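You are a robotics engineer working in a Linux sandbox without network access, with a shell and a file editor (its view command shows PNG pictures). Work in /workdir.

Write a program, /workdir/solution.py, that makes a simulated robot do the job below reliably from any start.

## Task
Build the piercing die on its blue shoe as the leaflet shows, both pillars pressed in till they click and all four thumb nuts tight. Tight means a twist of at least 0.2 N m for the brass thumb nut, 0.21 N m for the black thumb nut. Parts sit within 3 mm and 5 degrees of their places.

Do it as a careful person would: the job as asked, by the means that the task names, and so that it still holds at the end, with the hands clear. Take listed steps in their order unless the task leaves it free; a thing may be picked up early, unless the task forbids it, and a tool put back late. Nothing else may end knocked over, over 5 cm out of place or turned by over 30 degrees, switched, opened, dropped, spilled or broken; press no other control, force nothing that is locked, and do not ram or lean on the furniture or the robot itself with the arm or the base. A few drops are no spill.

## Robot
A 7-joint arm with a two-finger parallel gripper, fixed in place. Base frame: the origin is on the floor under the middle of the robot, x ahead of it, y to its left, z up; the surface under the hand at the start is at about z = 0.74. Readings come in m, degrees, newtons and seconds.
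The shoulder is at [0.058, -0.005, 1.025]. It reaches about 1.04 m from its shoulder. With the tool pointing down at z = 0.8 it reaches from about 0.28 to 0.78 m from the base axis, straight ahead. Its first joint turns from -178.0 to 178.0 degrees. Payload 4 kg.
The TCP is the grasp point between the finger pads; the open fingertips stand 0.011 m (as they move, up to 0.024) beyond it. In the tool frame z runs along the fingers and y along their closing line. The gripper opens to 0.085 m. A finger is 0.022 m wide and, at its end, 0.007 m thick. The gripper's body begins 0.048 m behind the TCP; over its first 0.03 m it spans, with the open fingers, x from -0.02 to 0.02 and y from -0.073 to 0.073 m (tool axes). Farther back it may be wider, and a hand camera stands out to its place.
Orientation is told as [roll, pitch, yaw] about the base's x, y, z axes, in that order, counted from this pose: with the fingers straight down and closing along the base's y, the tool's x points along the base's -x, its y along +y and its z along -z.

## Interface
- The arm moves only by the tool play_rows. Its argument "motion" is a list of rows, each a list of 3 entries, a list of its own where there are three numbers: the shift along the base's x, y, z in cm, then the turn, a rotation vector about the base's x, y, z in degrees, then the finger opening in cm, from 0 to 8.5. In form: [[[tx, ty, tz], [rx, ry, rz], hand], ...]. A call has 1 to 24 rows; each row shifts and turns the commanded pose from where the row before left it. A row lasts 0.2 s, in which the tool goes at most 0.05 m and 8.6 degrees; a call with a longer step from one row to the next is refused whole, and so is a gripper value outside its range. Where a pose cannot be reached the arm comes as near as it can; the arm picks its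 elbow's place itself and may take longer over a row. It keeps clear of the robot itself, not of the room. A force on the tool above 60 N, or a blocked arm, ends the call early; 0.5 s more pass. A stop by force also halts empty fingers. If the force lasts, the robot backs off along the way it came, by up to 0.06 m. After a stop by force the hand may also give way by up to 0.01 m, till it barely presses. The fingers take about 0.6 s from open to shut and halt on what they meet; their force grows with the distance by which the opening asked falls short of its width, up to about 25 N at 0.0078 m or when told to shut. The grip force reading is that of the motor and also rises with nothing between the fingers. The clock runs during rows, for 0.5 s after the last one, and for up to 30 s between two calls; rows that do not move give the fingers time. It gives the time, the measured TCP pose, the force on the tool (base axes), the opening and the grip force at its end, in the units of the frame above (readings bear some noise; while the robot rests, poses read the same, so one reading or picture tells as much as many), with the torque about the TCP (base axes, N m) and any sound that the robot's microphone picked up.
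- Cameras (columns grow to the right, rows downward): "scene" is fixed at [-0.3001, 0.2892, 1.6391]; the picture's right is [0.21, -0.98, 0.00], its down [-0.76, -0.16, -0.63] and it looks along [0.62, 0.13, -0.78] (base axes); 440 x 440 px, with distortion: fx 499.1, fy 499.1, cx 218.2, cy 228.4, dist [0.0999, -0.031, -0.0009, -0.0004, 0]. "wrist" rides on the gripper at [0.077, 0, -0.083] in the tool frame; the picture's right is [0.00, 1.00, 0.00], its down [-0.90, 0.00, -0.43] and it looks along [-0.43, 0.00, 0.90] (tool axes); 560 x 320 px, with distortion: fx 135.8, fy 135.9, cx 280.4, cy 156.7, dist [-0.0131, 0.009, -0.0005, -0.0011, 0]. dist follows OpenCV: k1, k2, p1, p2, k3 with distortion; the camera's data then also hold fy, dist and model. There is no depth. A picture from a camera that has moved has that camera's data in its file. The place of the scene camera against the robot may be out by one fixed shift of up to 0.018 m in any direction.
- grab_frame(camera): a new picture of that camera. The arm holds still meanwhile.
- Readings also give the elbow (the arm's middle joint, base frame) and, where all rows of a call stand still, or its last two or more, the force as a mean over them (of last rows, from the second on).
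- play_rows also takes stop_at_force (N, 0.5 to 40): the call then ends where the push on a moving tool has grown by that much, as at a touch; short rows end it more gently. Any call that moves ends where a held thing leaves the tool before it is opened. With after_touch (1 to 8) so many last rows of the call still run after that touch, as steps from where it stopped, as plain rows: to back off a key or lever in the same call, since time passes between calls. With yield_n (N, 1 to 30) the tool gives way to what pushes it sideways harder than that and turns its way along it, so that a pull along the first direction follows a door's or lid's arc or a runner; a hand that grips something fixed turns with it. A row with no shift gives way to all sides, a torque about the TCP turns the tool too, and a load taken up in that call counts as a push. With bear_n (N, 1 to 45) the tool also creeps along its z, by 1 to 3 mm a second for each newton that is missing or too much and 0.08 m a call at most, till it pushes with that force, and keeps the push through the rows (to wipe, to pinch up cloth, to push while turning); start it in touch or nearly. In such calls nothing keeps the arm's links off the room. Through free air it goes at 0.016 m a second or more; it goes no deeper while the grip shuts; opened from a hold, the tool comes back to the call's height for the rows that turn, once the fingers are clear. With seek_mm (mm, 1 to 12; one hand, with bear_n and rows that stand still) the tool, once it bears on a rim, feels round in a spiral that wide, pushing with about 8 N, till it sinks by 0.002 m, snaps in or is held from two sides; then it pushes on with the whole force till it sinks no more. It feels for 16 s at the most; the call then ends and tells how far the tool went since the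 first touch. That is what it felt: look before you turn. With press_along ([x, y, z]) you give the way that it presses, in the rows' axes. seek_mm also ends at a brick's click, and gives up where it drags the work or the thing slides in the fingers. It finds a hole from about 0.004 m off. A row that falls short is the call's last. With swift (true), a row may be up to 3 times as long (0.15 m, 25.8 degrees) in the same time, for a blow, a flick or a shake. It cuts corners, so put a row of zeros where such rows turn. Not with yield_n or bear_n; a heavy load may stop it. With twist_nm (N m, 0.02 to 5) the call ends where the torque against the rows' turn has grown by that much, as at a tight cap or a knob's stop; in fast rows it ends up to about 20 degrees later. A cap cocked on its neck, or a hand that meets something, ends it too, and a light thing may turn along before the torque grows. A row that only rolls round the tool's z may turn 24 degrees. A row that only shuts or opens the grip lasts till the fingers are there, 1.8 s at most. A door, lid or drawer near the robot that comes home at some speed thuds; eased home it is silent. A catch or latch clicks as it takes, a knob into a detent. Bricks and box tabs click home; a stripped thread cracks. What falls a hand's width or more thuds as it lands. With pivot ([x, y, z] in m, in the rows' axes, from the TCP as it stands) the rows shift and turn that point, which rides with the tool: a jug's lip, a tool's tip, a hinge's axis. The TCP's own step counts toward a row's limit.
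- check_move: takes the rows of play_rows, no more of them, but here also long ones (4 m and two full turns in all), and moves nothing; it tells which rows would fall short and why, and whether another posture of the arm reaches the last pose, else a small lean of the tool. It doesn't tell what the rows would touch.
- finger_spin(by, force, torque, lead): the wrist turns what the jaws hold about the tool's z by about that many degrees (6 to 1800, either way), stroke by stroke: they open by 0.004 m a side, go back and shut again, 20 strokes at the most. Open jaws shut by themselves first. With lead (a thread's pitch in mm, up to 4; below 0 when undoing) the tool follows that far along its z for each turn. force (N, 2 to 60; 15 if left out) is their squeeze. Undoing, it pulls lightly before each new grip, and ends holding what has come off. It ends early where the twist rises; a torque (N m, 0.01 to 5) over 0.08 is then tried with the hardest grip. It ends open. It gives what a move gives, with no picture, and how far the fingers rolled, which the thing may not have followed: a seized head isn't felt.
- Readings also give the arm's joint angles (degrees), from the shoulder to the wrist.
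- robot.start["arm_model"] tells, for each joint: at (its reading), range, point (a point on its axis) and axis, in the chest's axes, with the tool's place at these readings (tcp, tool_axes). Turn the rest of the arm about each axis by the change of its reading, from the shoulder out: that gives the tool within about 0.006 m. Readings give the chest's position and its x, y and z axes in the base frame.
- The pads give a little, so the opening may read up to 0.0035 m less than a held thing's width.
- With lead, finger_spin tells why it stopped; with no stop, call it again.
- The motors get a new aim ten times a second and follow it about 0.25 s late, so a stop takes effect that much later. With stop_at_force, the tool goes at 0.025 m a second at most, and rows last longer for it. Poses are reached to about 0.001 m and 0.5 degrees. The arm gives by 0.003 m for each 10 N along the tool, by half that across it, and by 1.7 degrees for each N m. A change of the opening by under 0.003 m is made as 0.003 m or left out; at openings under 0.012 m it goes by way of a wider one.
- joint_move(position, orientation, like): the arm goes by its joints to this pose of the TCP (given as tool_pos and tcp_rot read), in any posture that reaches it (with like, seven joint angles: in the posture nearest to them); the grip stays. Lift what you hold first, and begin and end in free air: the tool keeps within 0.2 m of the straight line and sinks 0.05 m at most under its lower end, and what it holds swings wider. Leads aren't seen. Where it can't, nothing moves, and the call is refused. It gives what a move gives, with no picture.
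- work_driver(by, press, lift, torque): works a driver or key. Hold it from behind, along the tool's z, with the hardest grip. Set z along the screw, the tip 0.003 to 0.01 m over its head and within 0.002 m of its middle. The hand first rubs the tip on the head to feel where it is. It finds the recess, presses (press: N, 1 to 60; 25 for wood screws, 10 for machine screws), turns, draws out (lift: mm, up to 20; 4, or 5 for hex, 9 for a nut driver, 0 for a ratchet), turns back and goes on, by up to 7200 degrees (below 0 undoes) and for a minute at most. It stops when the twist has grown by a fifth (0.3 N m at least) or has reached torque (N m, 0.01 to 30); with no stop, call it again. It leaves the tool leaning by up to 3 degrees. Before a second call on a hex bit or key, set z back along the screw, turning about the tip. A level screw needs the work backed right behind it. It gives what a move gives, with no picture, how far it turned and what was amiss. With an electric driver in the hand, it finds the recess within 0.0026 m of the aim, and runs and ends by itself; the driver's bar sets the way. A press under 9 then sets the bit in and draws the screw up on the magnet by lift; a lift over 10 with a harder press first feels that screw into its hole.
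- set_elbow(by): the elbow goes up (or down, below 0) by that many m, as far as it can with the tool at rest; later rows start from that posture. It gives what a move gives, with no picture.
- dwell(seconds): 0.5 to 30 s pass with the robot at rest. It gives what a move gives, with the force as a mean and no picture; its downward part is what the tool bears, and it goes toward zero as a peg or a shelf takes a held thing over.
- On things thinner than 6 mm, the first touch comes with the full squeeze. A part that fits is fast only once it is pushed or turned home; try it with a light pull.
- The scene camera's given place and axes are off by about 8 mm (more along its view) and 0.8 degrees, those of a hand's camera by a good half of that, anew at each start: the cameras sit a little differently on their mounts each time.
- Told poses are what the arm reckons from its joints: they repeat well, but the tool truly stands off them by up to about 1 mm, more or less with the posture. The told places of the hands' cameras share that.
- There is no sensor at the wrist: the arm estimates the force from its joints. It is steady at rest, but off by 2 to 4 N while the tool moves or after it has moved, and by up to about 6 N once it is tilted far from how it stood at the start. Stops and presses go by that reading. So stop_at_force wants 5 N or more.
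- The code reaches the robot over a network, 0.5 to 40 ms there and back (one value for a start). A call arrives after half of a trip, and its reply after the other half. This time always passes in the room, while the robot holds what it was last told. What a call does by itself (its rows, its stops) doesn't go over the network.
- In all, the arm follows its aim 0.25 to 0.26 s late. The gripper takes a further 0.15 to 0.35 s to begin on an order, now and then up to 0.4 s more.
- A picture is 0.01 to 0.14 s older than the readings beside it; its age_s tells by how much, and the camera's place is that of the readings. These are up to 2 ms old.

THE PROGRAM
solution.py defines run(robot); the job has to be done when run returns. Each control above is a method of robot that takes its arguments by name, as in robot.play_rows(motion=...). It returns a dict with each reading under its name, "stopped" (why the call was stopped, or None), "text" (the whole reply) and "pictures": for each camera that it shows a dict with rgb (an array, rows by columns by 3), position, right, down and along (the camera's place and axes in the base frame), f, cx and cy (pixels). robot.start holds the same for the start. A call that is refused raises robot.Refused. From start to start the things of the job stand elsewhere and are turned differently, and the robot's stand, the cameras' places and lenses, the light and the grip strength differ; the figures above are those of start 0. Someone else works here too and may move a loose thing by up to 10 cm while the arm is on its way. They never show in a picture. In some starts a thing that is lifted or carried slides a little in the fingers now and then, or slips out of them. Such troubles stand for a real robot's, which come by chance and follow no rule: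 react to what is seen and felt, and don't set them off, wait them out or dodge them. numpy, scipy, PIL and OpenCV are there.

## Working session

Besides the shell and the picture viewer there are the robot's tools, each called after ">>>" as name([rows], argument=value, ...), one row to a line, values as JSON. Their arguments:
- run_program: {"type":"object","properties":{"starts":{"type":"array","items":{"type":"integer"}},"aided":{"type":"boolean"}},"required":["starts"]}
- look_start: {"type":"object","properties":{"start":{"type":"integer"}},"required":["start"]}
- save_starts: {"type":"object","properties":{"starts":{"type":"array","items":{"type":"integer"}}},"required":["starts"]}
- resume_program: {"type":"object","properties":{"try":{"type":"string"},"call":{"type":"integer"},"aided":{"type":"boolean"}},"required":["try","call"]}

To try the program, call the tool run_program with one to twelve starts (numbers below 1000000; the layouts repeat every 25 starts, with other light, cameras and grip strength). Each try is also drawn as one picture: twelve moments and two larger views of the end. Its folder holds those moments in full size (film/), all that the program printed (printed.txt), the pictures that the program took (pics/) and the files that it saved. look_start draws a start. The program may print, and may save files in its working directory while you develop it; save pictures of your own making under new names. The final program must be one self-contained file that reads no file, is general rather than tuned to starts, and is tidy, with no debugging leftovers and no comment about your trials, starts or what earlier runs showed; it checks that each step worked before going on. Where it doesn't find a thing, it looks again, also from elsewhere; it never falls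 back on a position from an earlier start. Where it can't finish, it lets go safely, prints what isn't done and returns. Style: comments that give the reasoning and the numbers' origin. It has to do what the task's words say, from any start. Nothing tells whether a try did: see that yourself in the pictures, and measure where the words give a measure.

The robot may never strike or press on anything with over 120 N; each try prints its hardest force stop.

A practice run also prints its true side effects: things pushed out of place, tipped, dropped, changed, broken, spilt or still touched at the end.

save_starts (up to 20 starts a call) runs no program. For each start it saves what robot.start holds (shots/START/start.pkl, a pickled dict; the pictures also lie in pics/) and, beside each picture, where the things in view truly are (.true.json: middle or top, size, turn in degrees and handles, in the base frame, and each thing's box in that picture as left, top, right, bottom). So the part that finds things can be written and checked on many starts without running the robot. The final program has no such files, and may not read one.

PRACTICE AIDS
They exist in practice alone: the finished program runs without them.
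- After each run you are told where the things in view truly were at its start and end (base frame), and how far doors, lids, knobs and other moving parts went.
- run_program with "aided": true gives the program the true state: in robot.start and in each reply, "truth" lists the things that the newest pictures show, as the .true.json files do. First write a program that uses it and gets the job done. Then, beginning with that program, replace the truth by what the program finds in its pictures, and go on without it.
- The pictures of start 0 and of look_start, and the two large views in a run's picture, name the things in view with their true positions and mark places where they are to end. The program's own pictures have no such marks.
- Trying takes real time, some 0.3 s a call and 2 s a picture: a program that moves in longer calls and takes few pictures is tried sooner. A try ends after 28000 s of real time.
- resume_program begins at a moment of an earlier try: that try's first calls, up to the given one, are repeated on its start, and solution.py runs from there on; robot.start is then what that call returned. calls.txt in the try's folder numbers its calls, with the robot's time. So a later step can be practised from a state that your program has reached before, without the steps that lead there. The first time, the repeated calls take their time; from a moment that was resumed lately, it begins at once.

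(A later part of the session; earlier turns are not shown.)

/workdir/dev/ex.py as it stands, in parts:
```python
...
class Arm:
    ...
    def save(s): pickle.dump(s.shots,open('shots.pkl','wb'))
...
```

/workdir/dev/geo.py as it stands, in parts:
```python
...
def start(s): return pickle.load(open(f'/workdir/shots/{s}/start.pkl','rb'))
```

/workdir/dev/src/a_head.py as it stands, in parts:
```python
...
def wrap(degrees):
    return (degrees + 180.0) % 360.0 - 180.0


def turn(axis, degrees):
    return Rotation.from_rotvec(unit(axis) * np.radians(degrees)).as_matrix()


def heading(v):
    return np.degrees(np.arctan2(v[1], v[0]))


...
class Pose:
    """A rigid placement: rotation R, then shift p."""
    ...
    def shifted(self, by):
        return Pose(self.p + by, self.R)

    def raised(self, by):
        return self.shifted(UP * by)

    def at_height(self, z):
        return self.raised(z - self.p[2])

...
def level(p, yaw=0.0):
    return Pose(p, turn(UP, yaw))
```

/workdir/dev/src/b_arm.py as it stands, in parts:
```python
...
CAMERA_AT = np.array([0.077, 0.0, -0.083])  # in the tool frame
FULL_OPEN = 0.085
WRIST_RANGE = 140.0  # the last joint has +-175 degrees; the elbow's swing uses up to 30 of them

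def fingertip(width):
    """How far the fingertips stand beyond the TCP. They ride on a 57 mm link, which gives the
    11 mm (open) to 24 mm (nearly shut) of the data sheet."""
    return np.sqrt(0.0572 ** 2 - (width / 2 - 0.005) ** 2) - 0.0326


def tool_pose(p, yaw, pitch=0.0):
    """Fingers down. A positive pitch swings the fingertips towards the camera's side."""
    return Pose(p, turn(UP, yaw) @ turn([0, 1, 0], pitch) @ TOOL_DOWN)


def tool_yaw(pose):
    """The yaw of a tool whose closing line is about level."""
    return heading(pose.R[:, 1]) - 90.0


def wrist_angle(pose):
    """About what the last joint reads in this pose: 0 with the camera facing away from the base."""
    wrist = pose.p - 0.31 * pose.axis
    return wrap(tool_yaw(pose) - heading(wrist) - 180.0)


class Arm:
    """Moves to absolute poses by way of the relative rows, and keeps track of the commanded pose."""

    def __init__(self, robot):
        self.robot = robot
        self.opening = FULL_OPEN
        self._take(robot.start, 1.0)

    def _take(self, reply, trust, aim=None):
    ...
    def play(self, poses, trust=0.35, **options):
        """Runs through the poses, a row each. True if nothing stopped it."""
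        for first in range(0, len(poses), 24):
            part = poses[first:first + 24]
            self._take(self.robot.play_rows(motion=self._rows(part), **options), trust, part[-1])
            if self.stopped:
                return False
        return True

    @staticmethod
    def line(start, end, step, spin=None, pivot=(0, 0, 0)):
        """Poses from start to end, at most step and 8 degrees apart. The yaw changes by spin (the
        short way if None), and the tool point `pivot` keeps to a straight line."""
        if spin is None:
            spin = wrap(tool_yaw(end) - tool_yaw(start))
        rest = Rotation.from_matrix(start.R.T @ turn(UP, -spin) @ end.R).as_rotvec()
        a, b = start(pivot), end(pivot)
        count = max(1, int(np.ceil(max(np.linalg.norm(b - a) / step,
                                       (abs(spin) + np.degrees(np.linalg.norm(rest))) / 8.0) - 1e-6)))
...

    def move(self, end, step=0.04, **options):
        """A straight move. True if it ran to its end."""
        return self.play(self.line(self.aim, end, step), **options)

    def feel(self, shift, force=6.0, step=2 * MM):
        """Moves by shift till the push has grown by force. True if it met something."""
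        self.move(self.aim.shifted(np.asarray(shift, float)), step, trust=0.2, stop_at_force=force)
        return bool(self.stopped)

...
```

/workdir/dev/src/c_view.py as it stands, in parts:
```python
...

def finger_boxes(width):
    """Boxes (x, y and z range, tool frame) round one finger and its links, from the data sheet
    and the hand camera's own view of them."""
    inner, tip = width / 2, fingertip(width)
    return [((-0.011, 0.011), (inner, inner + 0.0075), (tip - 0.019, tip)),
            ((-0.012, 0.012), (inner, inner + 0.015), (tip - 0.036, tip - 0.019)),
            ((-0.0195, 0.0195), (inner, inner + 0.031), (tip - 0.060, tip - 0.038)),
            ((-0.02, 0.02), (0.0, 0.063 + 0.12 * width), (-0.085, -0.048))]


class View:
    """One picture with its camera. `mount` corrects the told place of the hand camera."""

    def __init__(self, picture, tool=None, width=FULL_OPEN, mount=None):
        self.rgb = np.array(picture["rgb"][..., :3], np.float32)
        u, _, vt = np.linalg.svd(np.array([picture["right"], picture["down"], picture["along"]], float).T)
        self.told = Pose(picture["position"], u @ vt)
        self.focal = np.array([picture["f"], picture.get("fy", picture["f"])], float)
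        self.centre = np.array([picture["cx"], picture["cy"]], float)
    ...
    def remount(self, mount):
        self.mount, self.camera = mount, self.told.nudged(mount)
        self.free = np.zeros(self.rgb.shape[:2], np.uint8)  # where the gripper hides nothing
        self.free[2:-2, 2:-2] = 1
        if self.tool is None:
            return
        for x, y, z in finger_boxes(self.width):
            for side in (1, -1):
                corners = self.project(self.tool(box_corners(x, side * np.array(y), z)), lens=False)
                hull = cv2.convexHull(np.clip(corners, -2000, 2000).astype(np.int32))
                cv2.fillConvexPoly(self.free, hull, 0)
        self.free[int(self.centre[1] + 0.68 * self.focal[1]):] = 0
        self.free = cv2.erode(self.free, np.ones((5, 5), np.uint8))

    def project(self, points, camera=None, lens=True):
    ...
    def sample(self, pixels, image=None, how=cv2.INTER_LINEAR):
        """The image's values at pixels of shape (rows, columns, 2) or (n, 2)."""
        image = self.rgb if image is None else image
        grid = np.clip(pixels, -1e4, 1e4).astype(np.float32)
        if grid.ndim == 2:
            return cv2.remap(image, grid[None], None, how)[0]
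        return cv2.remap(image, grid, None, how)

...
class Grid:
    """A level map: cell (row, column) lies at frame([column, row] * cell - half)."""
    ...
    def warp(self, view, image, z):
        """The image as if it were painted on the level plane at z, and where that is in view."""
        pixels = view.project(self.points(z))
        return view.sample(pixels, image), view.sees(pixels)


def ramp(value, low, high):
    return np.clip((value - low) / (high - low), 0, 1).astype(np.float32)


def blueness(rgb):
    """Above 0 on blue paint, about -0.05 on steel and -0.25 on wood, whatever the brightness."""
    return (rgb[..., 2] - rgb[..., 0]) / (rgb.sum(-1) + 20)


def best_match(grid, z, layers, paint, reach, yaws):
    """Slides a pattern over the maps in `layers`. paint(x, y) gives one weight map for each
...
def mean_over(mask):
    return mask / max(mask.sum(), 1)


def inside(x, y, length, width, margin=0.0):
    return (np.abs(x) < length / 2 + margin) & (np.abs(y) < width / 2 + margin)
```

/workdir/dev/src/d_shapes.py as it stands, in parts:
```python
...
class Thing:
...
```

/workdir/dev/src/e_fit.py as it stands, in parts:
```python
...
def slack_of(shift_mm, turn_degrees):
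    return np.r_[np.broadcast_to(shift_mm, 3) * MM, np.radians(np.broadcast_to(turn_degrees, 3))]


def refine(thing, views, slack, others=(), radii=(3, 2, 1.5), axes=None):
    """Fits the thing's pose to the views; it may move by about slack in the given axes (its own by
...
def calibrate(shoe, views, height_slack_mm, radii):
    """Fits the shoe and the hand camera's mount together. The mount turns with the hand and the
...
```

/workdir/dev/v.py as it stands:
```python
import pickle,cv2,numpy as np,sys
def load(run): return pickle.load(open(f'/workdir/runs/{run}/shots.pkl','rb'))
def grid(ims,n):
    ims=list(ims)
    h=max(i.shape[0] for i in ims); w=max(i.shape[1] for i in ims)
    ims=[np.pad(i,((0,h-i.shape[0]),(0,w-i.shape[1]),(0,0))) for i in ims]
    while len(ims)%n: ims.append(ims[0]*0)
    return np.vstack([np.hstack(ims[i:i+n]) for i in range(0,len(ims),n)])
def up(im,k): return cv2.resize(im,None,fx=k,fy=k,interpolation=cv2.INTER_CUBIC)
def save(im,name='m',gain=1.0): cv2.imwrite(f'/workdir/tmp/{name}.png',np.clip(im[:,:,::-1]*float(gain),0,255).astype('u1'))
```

View /workdir/tmp/m.png

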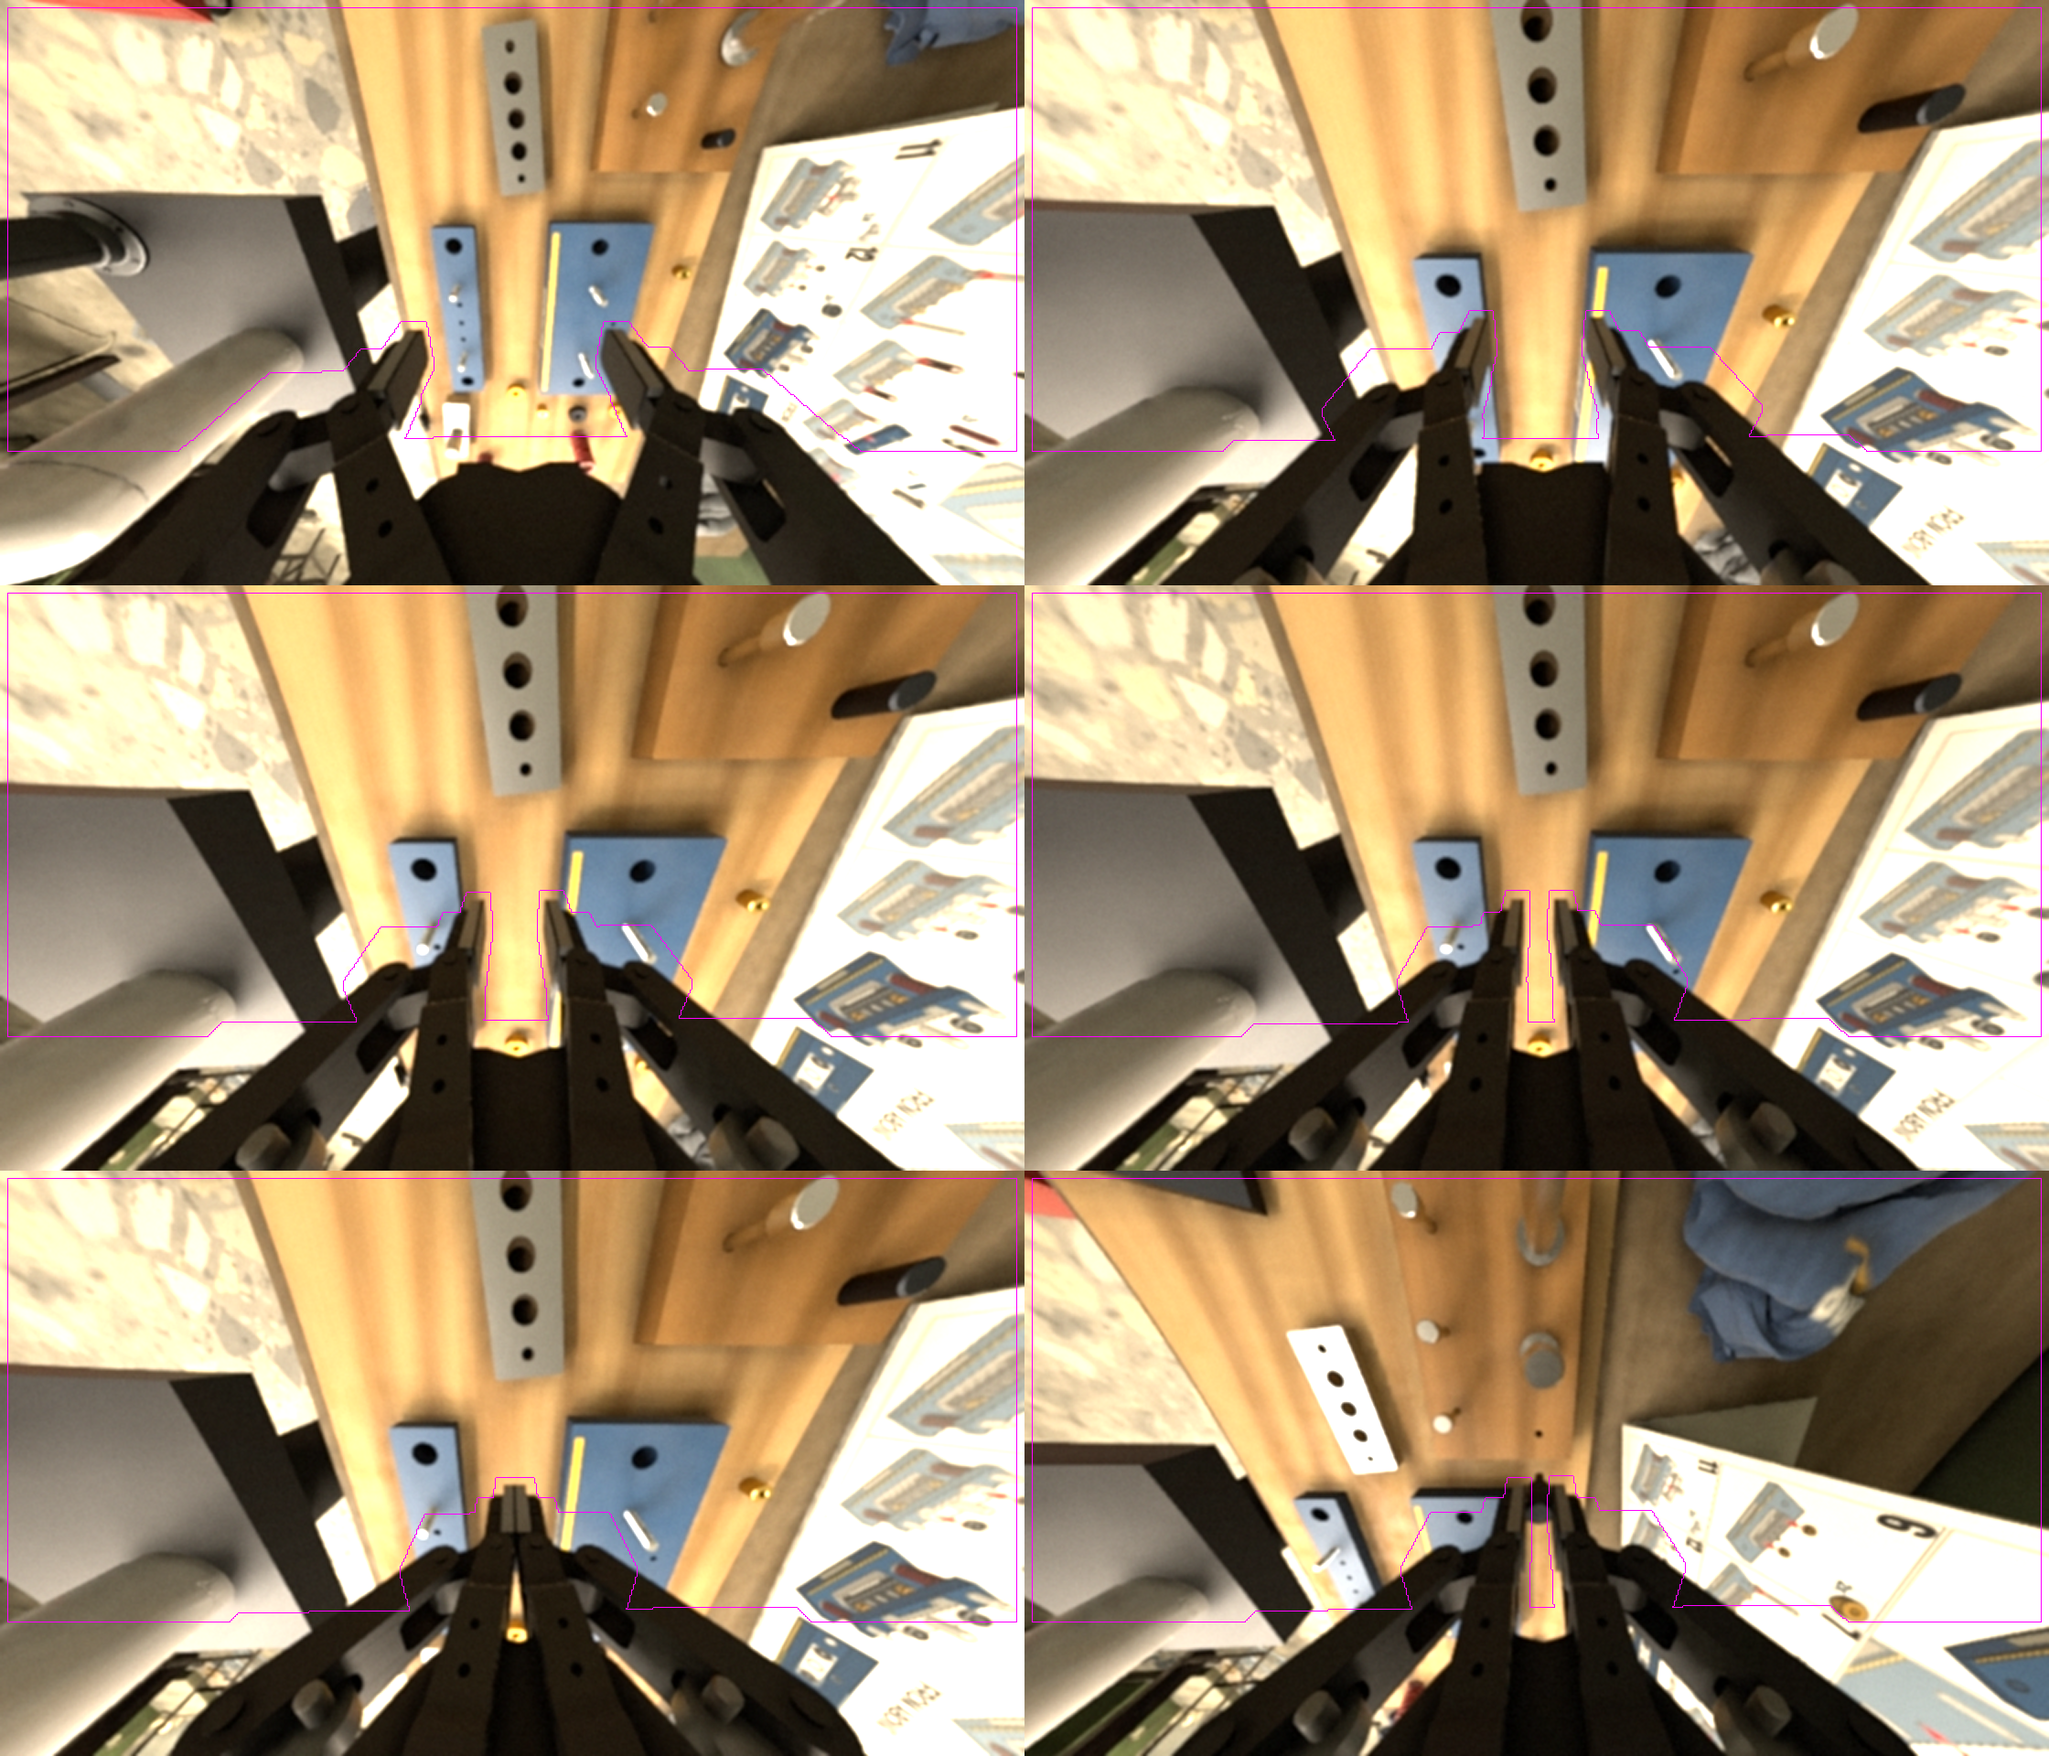

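```bash
cd /workdir/dev && python3 - <<'EOF'
p='/workdir/dev/src/c_view.py'; s=open(p).read()
old=s[s.index("def finger_boxes"):s.index("class View")]
new='''def finger_boxes(width):
    """Boxes (x, y and z range, tool frame) round one finger and its links, from the data sheet
    and the hand camera's own view of them."""
    inner, tip = width / 2, fingertip(width)
    return [((-0.011, 0.011), (inner, inner + 0.0075), (tip - 0.019, tip)),
            ((-0.011, 0.011), (inner, inner + 0.014), (tip - 0.042, tip - 0.019)),
            ((-0.0195, 0.0195), (inner + 0.001, inner + 0.014), (-0.05, tip - 0.038)),
            ((-0.0135, 0.0135), (inner + 0.014, inner + 0.031), (tip - 0.058, tip - 0.043)),
            ((-0.008, 0.008), (inner + 0.014, min(inner + 0.05, 0.073)), (-0.05, tip - 0.056)),
            ((-0.02, 0.02), (0.0, 0.063 + 0.12 * width), (-0.095, -0.05))]


'''
s=s.replace(old,new)
s=s.replace("self.free = cv2.erode(self.free, np.ones((5, 5), np.uint8))","self.free = cv2.erode(self.free, np.ones((3, 3), np.uint8))")
s=s.replace("cv2.convexHull(np.clip(corners, -2000, 2000).astype(np.int32))","cv2.convexHull(np.clip(corners, -2000, 2000).round().astype(np.int32))")
open(p,'w').write(s)
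p='/workdir/dev/src/b_arm.py'; s=open(p).read()
old=s[s.index("def wrist_angle"):s.index("class Arm")]
new='''def wrist_of(pose):
    """From the shoulder to the middle of the wrist, which lies 0.31 m behind the TCP."""
    return pose.p - 0.31 * pose.axis - SHOULDER


def wrist_angle(pose):
    """About what the last joint reads in this pose: 0 with the camera facing away from the base."""
    return wrap(tool_yaw(pose) - heading(wrist_of(pose)) - 180.0)


def in_reach(pose, spare=0.0):
    """By the arm's model the wrist can be 0.245 to 0.735 m from the shoulder."""
    wrist = wrist_of(pose)
    return (0.255 + spare < np.linalg.norm(wrist) < 0.725 - spare and np.hypot(*wrist[:2]) > 0.13
            and abs(wrist_angle(pose)) < WRIST_RANGE)


def line(start, end, step, spin=None):
    """Poses from start to end, at most step and 8 degrees apart. The yaw changes by spin (the
    short way if None)."""
    if spin is None:
        spin = wrap(tool_yaw(end) - tool_yaw(start))
    rest = Rotation.from_matrix(start.R.T @ turn(UP, -spin) @ end.R).as_rotvec()
    count = int(np.ceil(max(np.linalg.norm(end.p - start.p) / step,
                            (abs(spin) + np.degrees(np.linalg.norm(rest))) / 8.0, 1e-3) - 1e-6))
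    return [Pose(start.p + (end.p - start.p) * t,
                 turn(UP, spin * t) @ start.R @ Rotation.from_rotvec(rest * t).as_matrix())
            for t in np.arange(1, count + 1) / count]


def sweep(start, end, step=0.04):
    """Like line, but on an arc round the base, and without crossing the last joint's stop."""
    arc = wrap(heading(wrist_of(end)) - heading(wrist_of(start)))
    spin = arc + wrist_angle(end) - wrist_angle(start)
    a, b = start.p - SHOULDER, turn(UP, -arc) @ (end.p - SHOULDER)
    length = np.linalg.norm(b - a) + np.radians(abs(arc)) * max(np.hypot(*a[:2]), np.hypot(*b[:2]))
    poses = line(start, end, step * max(np.linalg.norm(end.p - start.p), 1e-6) / max(length, 1e-6), spin)
    shares = np.arange(1, len(poses) + 1) / len(poses)
    return [Pose(SHOULDER + turn(UP, arc * t) @ (a + (b - a) * t), pose.R) for t, pose in zip(shares, poses)]


'''
s=s.replace(old,new)
old=s[s.index("    @staticmethod\n    def line"):s.index("    def move(self")]
s=s.replace(old,"")
s=s.replace("self.play(self.line(self.aim, end, step), **options)","self.play(line(self.aim, end, step), **options)")
s=s.replace("FULL_OPEN = 0.085\n","SHOULDER = np.array([0.058, -0.005, 1.025])\nFULL_OPEN = 0.085\n")
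open(p,'w').write(s)
EOF
python3 - <<'EOF'
import pickle,numpy as np
for s in (0,1,2,3,10,17,25,30):
    d=pickle.load(open(f'/workdir/shots/{s}/start.pkl','rb'))
    m=d['arm_model']
    if s==0: print(d.keys(), m)
    print(s,d['chest position'],d['tool_pos'],d['joint angles'], m['joints'][1]['point'] if isinstance(m,dict) and 'joints' in m else '')
EOF
```

```text
dict_keys(['stopped', 'text', 'time', 'tool_pos', 'tcp_rot', 'wrist_force', 'torque', 'width', 'grip_force', 'joint angles', 'elbow', 'chest position', 'chest axes', 'pictures', 'arm_model']) {'at': [-27.31, 23.2, -64.25, 90.99, 21.18, 79.17, 140.87], 'range': [[-175.0, 175.0], [-126.0, 126.0], [-175.0, 175.0], [2.0, 145.0], [-175.0, 175.0], [-117.0, 117.0], [-175.0, 175.0]], 'point': [[0.06, 0.0, -0.1284], [0.0575, -0.0048, 0.0], [0.1283, -0.0485, 0.1934], [0.1985, -0.0816, 0.389], [0.3539, 0.0525, 0.3523], [0.4344, 0.1184, 0.3325], [0.4345, 0.1186, 0.165]], 'axis': [[0.0, 0.0, 1.0], [0.4588, 0.8886, 0.0], [-0.3501, 0.1808, -0.9191], [-0.5363, 0.7658, 0.3549], [-0.7618, -0.6202, 0.187], [-0.6314, 0.7755, -0.0001], [-0.0008, -0.0006, 1.0]], 'slides': [False, False, False, False, False, False, False], 'tcp': [0.4346, 0.1187, 0.023], 'tool_axes': [[-1.0, -0.0004, -0.0008], [-0.0004, 1.0, 0.0006], [0.0008, 0.0006, -1.0]]}
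0 [0.0001, -0.0001, 1.0246] [0.4347, 0.1189, 1.0477] [-27.3, 23.2, -64.3, 91.0, 21.2, 79.2, 140.9] 
1 [0.0002, 0.0001, 1.0249] [0.0601, 0.3715, 1.0714] [89.5, 8.5, -0.4, 92.6, 0.1, 78.8, 90.3] 
2 [0.0002, -0.0001, 1.0249] [0.1517, 0.4403, 1.0019] [76.0, 21.5, -3.0, 88.1, 1.2, 70.4, 100.8] 
3 [0.0002, 0.0001, 1.0248] [0.4413, 0.1285, 1.0736] [-25.0, 24.0, -65.1, 85.4, 21.8, 84.4, 139.7] 
10 [0.0, 0.0001, 1.025] [0.3512, 0.296, 0.9995] [43.3, 17.2, -2.8, 94.8, 1.0, 68.0, 133.7] 
17 [0.0001, 0.0001, 1.025] [0.32, 0.3476, 1.0796] [52.3, 16.9, -1.0, 80.1, 0.3, 83.1, 126.7] 
25 [0.0, 0.0001, 1.0248] [0.4456, 0.168, 1.0323] [-9.1, 22.6, -47.0, 88.6, 16.9, 76.1, 140.4] 
30 [0.0, -0.0, 1.0249] [0.385, -0.2515, 1.1017] [-23.6, 13.3, 19.0, 81.4, -4.3, 85.9, -137.6] 
```

```bash
cd /workdir/dev && cat > src/f_find.py <<'EOF'
# ---------------------------------------------------------------------------------------------
# Finding things
# ---------------------------------------------------------------------------------------------

TABLE_TOP = 0.74  # about; the touch on the shoe tells it exactly
SHOE_RISE = 0.034  # of the shoe's top over the table: a 12 mm board and the 22 mm shoe


def spot_shoe(view, grid):
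    """The best place for a blue slab of the shoe's size on something that is not blue, and a
    score up to 1. Which way round it lies is left open."""
    def paint(x, y):
        slab = inside(x, y, 0.25, 0.11)
        return [mean_over(inside(x, y, 0.24, 0.08)) - 1.5 * mean_over(inside(x, y, 0.25, 0.11, 0.03)
                                                                    & ~inside(x, y, 0.25, 0.11, 0.008))
                - 0.3 * mean_over(inside(x, y, 0.25, 0.11, 0.008) & ~slab) + 0.3 * mean_over(slab)]
    blue, seen = grid.warp(view, ramp(blueness(view.rgb), -0.04, 0.04), TABLE_TOP + SHOE_RISE)
    return best_match(grid, TABLE_TOP + SHOE_RISE, [blue * seen], paint, 0.18, np.arange(0, 180, 4))


def fit_shoe(view, rough):
    """The shoe in a view from above, or None. The yellow stripe tells its front from its back."""
    for yaw in (0, 180):
        pose, share = refine(Thing(SHOE, rough @ level((0, 0, 0), yaw)), [view], slack_of((10, 10, 5), (0, 0, 5)),
                             radii=(5, 3, 2, 1.5))
        front, back = (view.project(pose([[x, y, 0] for x in np.linspace(-0.1, 0.1, 21)])) for y in (-0.0483, 0.0483))
        colours = [np.median(blueness(view.sample(line_))) for line_ in (front, back)]
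        if share > 0.5 and colours[0] < -0.05 and colours[1] > 0:
            return Thing(SHOE, pose)
    return None
EOF
cat > ex3.py <<'EOF'
from lib import *
T0=time.time()
class Ex:
    def __init__(s,robot):
        s.robot=robot; s.arm=Arm(robot); s.mount=np.zeros(6); s.shots=[]; s.f=open('log.txt','w')
    def log(s,*a): print(round(s.arm.reply['time']),round(time.time()-T0),*a,file=s.f,flush=True)
    def look(s,tag=''):
        p=dict(s.robot.grab_frame(camera='wrist')['pictures']['wrist']); p['tag']=tag; p['read']={k:v for k,v in s.arm.reply.items() if k not in('pictures','text','truth')}; s.shots.append(p)
        return View(p,s.arm.pose,s.arm.width,s.mount)
    def go(s,T):
        a=s.arm; z=max(a.aim.p[2],T.p[2])
        path=sweep(a.aim,T) if abs(a.aim.p[2]-T.p[2])<0.03 or T.p[2]>0.91 and a.aim.p[2]>0.91 else line(a.aim,a.aim.at_height(z),.04)+sweep(a.aim.at_height(z),T.at_height(z))+line(T.at_height(z),T,.04)
        ok=a.play(path+[T,T])
        if not ok or np.linalg.norm(a.pose.p-T.p)>0.003: s.log('SHORT',a.reply['text'][:400])
    def view(s,target,d,yaw,tag,spread=(0,15,-15,30,-30)):
        for pitch in (0,-10,10,-20,20,-30,30):
            for dy in spread:
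                T=tool_pose((0,0,0),yaw+dy,pitch); T=T.shifted(target-d*T.axis-T(CAMERA_AT))
                if in_reach(T,0.01):
                    s.go(T); return s.look(tag)
        s.log('no view',tag)
def survey(robot):
    e=Ex(robot); a=e.arm
    e.log('clock',time.time())
    rough,sc=spot_shoe(View(robot.start['pictures']['scene']),Grid(level((0.35,0,0)),(0.6,0.85),0.005))
    yaw=rough.yaw+90
    if abs(wrap(yaw-heading(rough.p)-180))>90: yaw+=180
    v=e.view(rough.p,0.3,yaw,'first')
    rough,sc2=spot_shoe(v,Grid(level(rough.p),(0.3,0.3),0.003))
    shoe=fit_shoe(v,rough); e.log('shoe',sc,sc2,shoe and (shoe.pose.p,shoe.pose.yaw))
    if shoe is None:
        pickle.dump(e.shots,open('shots.pkl','wb')); print('no shoe'); return
    S=shoe.pose; out=S.yaw-90; V=[v]
    az=heading(S.p-SHOULDER)+180
    for dy in (-120,-40,40,120):
        V.append(e.view(S.p,0.17,az+dy,'cal'))
    e.mount=calibrate(shoe,V,0.01,(3,2,1.5)); S=shoe.pose; e.log('cal',e.mount.round(4),S.p.round(4),S.yaw)
    a.opening=0.0; T=tool_pose(S([0,-0.02,0.02+fingertip(0)]),out+90 if abs(wrap(out+90-az))<100 else out-90); e.go(T.raised(0.04)); a.move(T.raised(-0.012),0.02); a.feel([0,0,-0.02]); z=a.pose.p[2]-fingertip(0); e.log('touch',z,a.force,a.width,a.stopped)
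    a.move(a.aim.raised(0.06)); a.opening=FULL_OPEN
    shoe.pose=shoe.pose.at_height(z); e.mount=calibrate(shoe,V,0.01,(2,1.5)); S=shoe.pose; e.log('cal',e.mount.round(4),S.p.round(4),S.yaw)
    for x,y in ((110,90),(330,90),(330,-140),(110,-140),(-110,-140),(-330,-140),(-330,90),(-110,90)):
        e.view(S([x*MM,y*MM,-0.022]),0.26,S.yaw-90,'survey')
    pickle.dump(e.shots,open('shots.pkl','wb')); pickle.dump(dict(mount=e.mount,p=S.p,R=S.R,scene=robot.start['pictures']['scene'],wrist=robot.start['pictures']['wrist']),open('cal.pkl','wb'))
    e.log('end',time.time())
    return e
EOF
cat > ../solution.py <<'EOF'
import sys; sys.path.insert(0,'/workdir/dev')
from ex3 import *
def run(robot):
    survey(robot)
EOF
cat > t1.py <<'EOF'
from lib import *
for s in range(0,40):
    d=pickle.load(open(f'/workdir/shots/{s}/start.pkl','rb'))
    pin=[t for c in('scene','wrist') for t in json.load(open(f'/workdir/shots/{s}/pics/000_{c}.true.json'))['things'] if t['name']=='stop pin'][0]
    T=level(pin['centre'],pin['yaw'])@Pose([0.2,-0.08,0])
    t=time.time(); v=View(d['pictures']['scene']); P,sc=spot_shoe(v,Grid(level((0.35,0,0)),(0.6,0.85),0.005))
    print(s,T.p[:2].round(2),((P.p-T.p)[:2]*1000).round(),round(wrap(2*(P.yaw-T.yaw))/2),round(sc,2),round(time.time()-t,1),end=' ;; ' if s%2==0 else '\n')
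EOF
python3 t1.py
```

```text
0 [0.39 0.41] [  9. -14.] 1 1.07 0.3 ;; 1 [0.39 0.41] [-6. 46.] -3 1.02 0.3
2 [0.49 0.38] [-2.  7.] -3 1.08 0.3 ;; 3 [ 0.52 -0.08] [20. 10.] 2 0.89 0.2
4 [ 0.52 -0.13] [0. 0.] -2 1.09 0.2 ;; 5 [ 0.52 -0.13] [ -70. -475.] -90 0.9 0.2
6 [ 0.52 -0.13] [15.  5.] 2 1.13 0.3 ;; 7 [0.42 0.45] [ 4. -9.] 1 1.2 0.3
8 [ 0.52 -0.03] [-10.   5.] 2 0.98 0.3 ;; 9 [ 0.52 -0.13] [  0. -15.] 2 1.02 0.2
10 [0.52 0.07] [ -5. -10.] -2 1.01 0.2 ;; 11 [0.52 0.07] [-10. -20.] -2 1.05 0.3
12 [0.42 0.45] [4. 1.] 1 1.08 0.2 ;; 13 [0.42 0.38] [19. 27.] 1 1.22 0.2
14 [0.42 0.38] [-6. -3.] 1 1.05 0.2 ;; 15 [0.42 0.45] [-6.  1.] 1 1.11 0.2
16 [0.46 0.41] [-1. 31.] 1 0.94 0.3 ;; 17 [0.53 0.34] [-7.  2.] 1 1.07 0.2
18 [0.42 0.38] [ 9. 22.] 1 1.15 0.2 ;; 19 [0.46 0.41] [ -1. -14.] -3 1.2 0.3
20 [0.52 0.02] [-10. -20.] -2 1.1 0.2 ;; 21 [0.42 0.38] [-6.  2.] 1 1.14 0.2
22 [0.46 0.34] [-21. -18.] 1 1.11 0.3 ;; 23 [0.49 0.38] [28.  2.] 1 1.01 0.3
24 [0.49 0.38] [-7.  2.] 1 1.17 0.2 ;; 25 [0.39 0.41] [ 4. -4.] 1 1.12 0.2
26 [0.39 0.41] [-1.  6.] 1 1.12 0.2 ;; 27 [0.49 0.38] [-2. 12.] -3 1.05 0.3
28 [ 0.52 -0.08] [-20.  -5.] 2 1.17 0.2 ;; 29 [ 0.52 -0.13] [-15.  -5.] -2 1.1 0.2
30 [ 0.52 -0.13] [ 5. 25.] -2 1.15 0.2 ;; 31 [ 0.52 -0.13] [ 5. 10.] 2 1.15 0.2
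32 [0.42 0.45] [-1. -9.] -3 1.08 0.2 ;; 33 [ 0.52 -0.03] [20.  0.] -2 0.88 0.2
34 [ 0.52 -0.13] [ 15. -20.] -2 1.16 0.2 ;; 35 [0.52 0.07] [ 20. -25.] -2 1.07 0.2
36 [0.52 0.07] [10.  5.] -2 1.11 0.2 ;; 37 [0.42 0.45] [-21.  11.] 1 1.21 0.2
38 [0.42 0.38] [-1. -3.] 1 1.17 0.2 ;; 39 [0.42 0.38] [9. 2.] 1 1.14 0.2
```

>>> run_program(starts=[0,2,8])

```text
start 0: the program ran to its end; ended at 48 s after 30 calls; force stops 0; side effects: none; picture: runs/014_start0/film.png
truly, at the start (base frame, m): die spring middle [0.554, 0.414, 0.779], turned 138.0 degrees; die spring middle [0.662, 0.174, 0.779], turned 73.0 degrees; die block middle [0.09, 0.631, 0.76], turned -66.0 degrees; stripper plate middle [0.073, 0.524, 0.758], turned -54.0 degrees; punch holder middle [0.252, 0.308, 0.775], turned -55.0 degrees; shank plate middle [0.48, 0.197, 0.779], turned 15.0 degrees; stop pin middle [0.301, 0.612, 0.785], turned -45.0 degrees; die button middle [0.561, 0.298, 0.76], turned -165.0 degrees; piercing punch middle [0.152, 0.661, 0.785], turned -45.0 degrees; die button middle [0.304, 0.352, 0.76], turned -65.0 degrees; piercing punch middle [0.194, 0.619, 0.785], turned -45.0 degrees; die button middle [0.699, 0.276, 0.76], turned 59.0 degrees; piercing punch middle [0.237, 0.576, 0.785], turned -45.0 degrees; guide pillar middle [0.205, 0.707, 0.825], turned -45.0 degrees; guide pillar middle [0.255, 0.658, 0.825], turned -45.0 degrees; brass thumb nut middle [0.556, 0.062, 0.759], turned 163.0 degrees
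truly, at the end (base frame, m): die spring middle [0.554, 0.414, 0.779], turned 138.0 degrees; die spring middle [0.662, 0.174, 0.779], turned 73.0 degrees; die block middle [0.09, 0.631, 0.76], turned -66.0 degrees; stripper plate middle [0.073, 0.524, 0.758], turned -54.0 degrees; punch holder middle [0.252, 0.308, 0.775], turned -55.0 degrees; shank plate middle [0.48, 0.197, 0.779], turned 16.0 degrees; stop pin middle [0.301, 0.612, 0.785], turned -45.0 degrees; die button middle [0.561, 0.298, 0.76], turned -165.0 degrees; piercing punch middle [0.152, 0.661, 0.785], turned -45.0 degrees; die button middle [0.304, 0.352, 0.76], turned -65.0 degrees; piercing punch middle [0.194, 0.619, 0.785], turned -45.0 degrees; die button middle [0.699, 0.276, 0.76], turned 59.0 degrees; piercing punch middle [0.237, 0.576, 0.785], turned -45.0 degrees; guide pillar middle [0.205, 0.707, 0.825], turned -45.0 degrees; guide pillar middle [0.255, 0.658, 0.825], turned -45.0 degrees; brass thumb nut middle [0.556, 0.062, 0.759], turned 163.0 degrees

start 2: the program crashed; ended at 50 s after 26 calls; force stops 0; side effects: none; picture: runs/014_start2/film.png
truly, at the start (base frame, m): die spring middle [0.583, 0.143, 0.779], turned 48.0 degrees; die spring middle [0.813, 0.314, 0.755], turned -50.0 degrees; die block middle [0.165, 0.491, 0.76], turned 4.0 degrees; stripper plate middle [0.203, 0.669, 0.755], turned 67.0 degrees; punch holder middle [0.411, 0.315, 0.775], turned 134.0 degrees; shank plate middle [0.569, 0.067, 0.779], turned -45.0 degrees; stop pin middle [0.407, 0.576, 0.785], turned -45.0 degrees; die button middle [0.347, 0.25, 0.76], turned -167.0 degrees; piercing punch middle [0.258, 0.626, 0.785], turned -45.0 degrees; die button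 middle [0.467, 0.116, 0.76], turned -127.0 degrees; piercing punch middle [0.301, 0.583, 0.785], turned -45.0 degrees; die button middle [0.678, 0.344, 0.76], turned 1.0 degrees; piercing punch middle [0.343, 0.541, 0.785], turned -45.0 degrees; guide pillar middle [0.311, 0.672, 0.825], turned -45.0 degrees; guide pillar middle [0.361, 0.622, 0.825], turned -45.0 degrees; brass thumb nut middle [0.658, 0.389, 0.759], turned 153.0 degrees
truly, at the end (base frame, m): die spring middle [0.583, 0.143, 0.779], turned 48.0 degrees; die spring middle [0.813, 0.314, 0.755], turned -50.0 degrees; die block middle [0.165, 0.491, 0.76], turned 4.0 degrees; punch holder middle [0.411, 0.315, 0.775], turned 134.0 degrees; shank plate middle [0.569, 0.067, 0.779], turned -45.0 degrees; stop pin middle [0.407, 0.576, 0.785], turned -45.0 degrees; die button middle [0.347, 0.25, 0.76], turned -167.0 degrees; die button middle [0.467, 0.116, 0.76], turned -127.0 degrees; piercing punch middle [0.301, 0.583, 0.785], turned -45.0 degrees; die button middle [0.678, 0.344, 0.76], turned 1.0 degrees; piercing punch middle [0.343, 0.541, 0.785], turned -45.0 degrees; guide pillar middle [0.311, 0.672, 0.825], turned -45.0 degrees; guide pillar middle [0.361, 0.622, 0.825], turned -45.0 degrees; brass thumb nut middle [0.658, 0.389, 0.759], turned 153.0 degrees; brass thumb nut middle [0.387, 0.217, 0.759], turned -42.0 degrees; black thumb nut middle [0.556, 0.438, 0.759], turned 58.0 degrees
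Traceback (most recent call last):
  File "solution.py", line 4, in run
    survey(robot)
    ~~~~~~^^^^^^^
  File "/workdir/dev/ex3.py", line 42, in survey
    e.view(S([x*MM,y*MM,-0.022]),0.26,S.yaw-90,'survey')
    ~~~~~~^^^^^^^^^^^^^^^^^^^^^^^^^^^^^^^^^^^^^^^^^^^^^^
  File "/workdir/dev/ex3.py", line 20, in view
    s.go(T); return s.look(tag)
    ~~~~^^^
  File "/workdir/dev/ex3.py", line 13, in go
    ok=a.play(path+[T,T])
  File "/workdir/dev/src/b_arm.py", line 105, in play
    self._take(self.robot.play_rows(motion=self._rows(part), **options), trust, part[-1])
               ~~~~~~~~~~~~~~~~~~~~^^^^^^^^^^^^^^^^^^^^^^^^^^^^^^^^^^^^
Refused: row 1 steps farther than a row can; nothing moved

start 8: the program ran to its end; ended at 49 s after 31 calls; force stops 0; side effects: none; picture: runs/014_start8/film.png
truly, at the start (base frame, m): die spring middle [0.559, -0.28, 0.779], turned 19.0 degrees; die spring middle [0.641, -0.232, 0.779], turned -3.0 degrees; die block middle [0.347, 0.25, 0.76], turned 175.0 degrees; stripper plate middle [0.44, 0.367, 0.758], turned 5.0 degrees; punch holder middle [0.332, 0.061, 0.775], turned 94.0 degrees; shank plate middle [0.384, -0.317, 0.779], turned 100.0 degrees; stop pin middle [0.595, 0.17, 0.785], turned -90.0 degrees; die button middle [0.664, -0.332, 0.748], turned 90.0 degrees; piercing punch middle [0.525, 0.31, 0.785], turned -90.0 degrees; die button middle [0.528, -0.224, 0.76], turned -175.0 degrees; piercing punch middle [0.525, 0.25, 0.785], turned -90.0 degrees; die button middle [0.413, -0.079, 0.76], turned -90.0 degrees; piercing punch middle [0.525, 0.19, 0.785], turned -90.0 degrees; guide pillar middle [0.595, 0.305, 0.825], turned -90.0 degrees; guide pillar middle [0.595,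 0.235, 0.825], turned -90.0 degrees; brass thumb nut middle [0.459, 0.127, 0.759], turned 129.0 degrees
truly, at the end (base frame, m): die spring middle [0.559, -0.28, 0.779], turned 19.0 degrees; die spring middle [0.641, -0.232, 0.779], turned -3.0 degrees; die block middle [0.347, 0.25, 0.76], turned 175.0 degrees; stripper plate middle [0.44, 0.367, 0.758], turned 5.0 degrees; punch holder middle [0.332, 0.061, 0.775], turned 94.0 degrees; shank plate middle [0.384, -0.317, 0.779], turned 100.0 degrees; stop pin middle [0.595, 0.17, 0.785], turned -90.0 degrees; die button middle [0.664, -0.332, 0.748], turned 90.0 degrees; piercing punch middle [0.525, 0.31, 0.785], turned -90.0 degrees; die button middle [0.528, -0.224, 0.76], turned -175.0 degrees; piercing punch middle [0.525, 0.25, 0.785], turned -90.0 degrees; die button middle [0.413, -0.079, 0.76], turned -90.0 degrees; piercing punch middle [0.525, 0.19, 0.785], turned -90.0 degrees; guide pillar middle [0.595, 0.305, 0.825], turned -90.0 degrees; guide pillar middle [0.595, 0.235, 0.825], turned -90.0 degrees; brass thumb nut middle [0.459, 0.127, 0.759], turned 129.0 degrees
```

```bash
cd /workdir; for d in $(ls -d runs/* | tail -3); do echo $d; cat $d/log.txt; done
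```

```text
runs/014_start0
0 0 clock 1798090532.8722992
5 5 shoe 1.0691403150558472 1.2519155740737915 (array([0.39120117, 0.41752177, 0.77640557]), np.float64(-44.94519133017155))
19 17 cal [-0.0016 -0.0003  0.0002 -0.0065  0.0026  0.0138] [0.3911 0.4152 0.7764] -45.56886676689536
25 24 touch 0.7736189505186154 [1.2 2.5 1.6] 0.0 stopped in row 9: the force on the tool changed by as much as was asked; the commanded pose now lies on the row's line, as far along as the tool got
26 25 cal [-0.0017 -0.0013  0.0027 -0.0056  0.0078  0.0042] [0.391  0.4153 0.7736] -44.931525468568836
48 50 end 1798090582.8086138
runs/014_start2
0 0 clock 1798090532.469166
5 5 shoe 1.0839314460754395 1.2012449502944946 (array([0.50066297, 0.38401016, 0.77967459]), np.float64(134.78621776096955))
20 17 cal [-0.0023 -0.0006 -0.     -0.0055  0.0094 -0.0216] [0.4982 0.3854 0.7797] 136.08875262310042
31 29 touch 0.7736189505186154 [ 1.5 -1.4  0.8] 0.0 stopped in row 10: the force on the tool changed by as much as was asked; the commanded pose now lies on the row's line, as far along as the tool got
32 31 cal [-0.0022 -0.0031  0.0054 -0.0048  0.0047 -0.0129] [0.4982 0.3854 0.7736] 135.52824721780857
runs/014_start8
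0 0 clock 1798090532.0568397
6 6 shoe 0.9755458831787109 1.2322492599487305 (array([ 0.51339618, -0.03123516,  0.76696918]), np.float64(-89.77426475924992))
21 19 cal [-0.0013 -0.0024 -0.001  -0.0033 -0.0007  0.0028] [ 0.5149 -0.0301  0.767 ] -89.9787592381136
25 25 touch 0.7738189505186154 [0.3 0.7 1.6] 0.0 stopped in row 4: the force on the tool changed by as much as was asked; the commanded pose now lies on the row's line, as far along as the tool got
26 26 cal [-0.0012  0.0005 -0.0071 -0.0034 -0.0014  0.0037] [ 0.5149 -0.0301  0.7738] -90.04623636436568
49 52 end 1798090583.7852774
```

```bash
cd /workdir; ls runs/014_start2/pics | head; tail -5 runs/014_start2/calls.txt | cut -c1-300; cd dev; python3 -c "
from lib import *
import glob
S=load('014_start0');S8=load('014_start8')
f=sorted(glob.glob('/workdir/runs/014_start2/pics/*wrist.png'))
save(grid([cv2.imread(f[1])[:,:,::-1]]+[s['rgb'] for s in S[:2]]+[s['rgb'] for s in S8[5:]]+[S8[0]['rgb']],3),gain=1.3)
"
```

```text
000_scene.json
000_scene.png
000_wrist.json
000_wrist.png
002_wrist.json
002_wrist.png
005_wrist.json
005_wrist.png
007_wrist.json
007_wrist.png
21 45.3 s play_rows
22 45.3 s grab_frame
23 48.0 s play_rows
24 48.1 s grab_frame
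25 50.4 s play_rows
```

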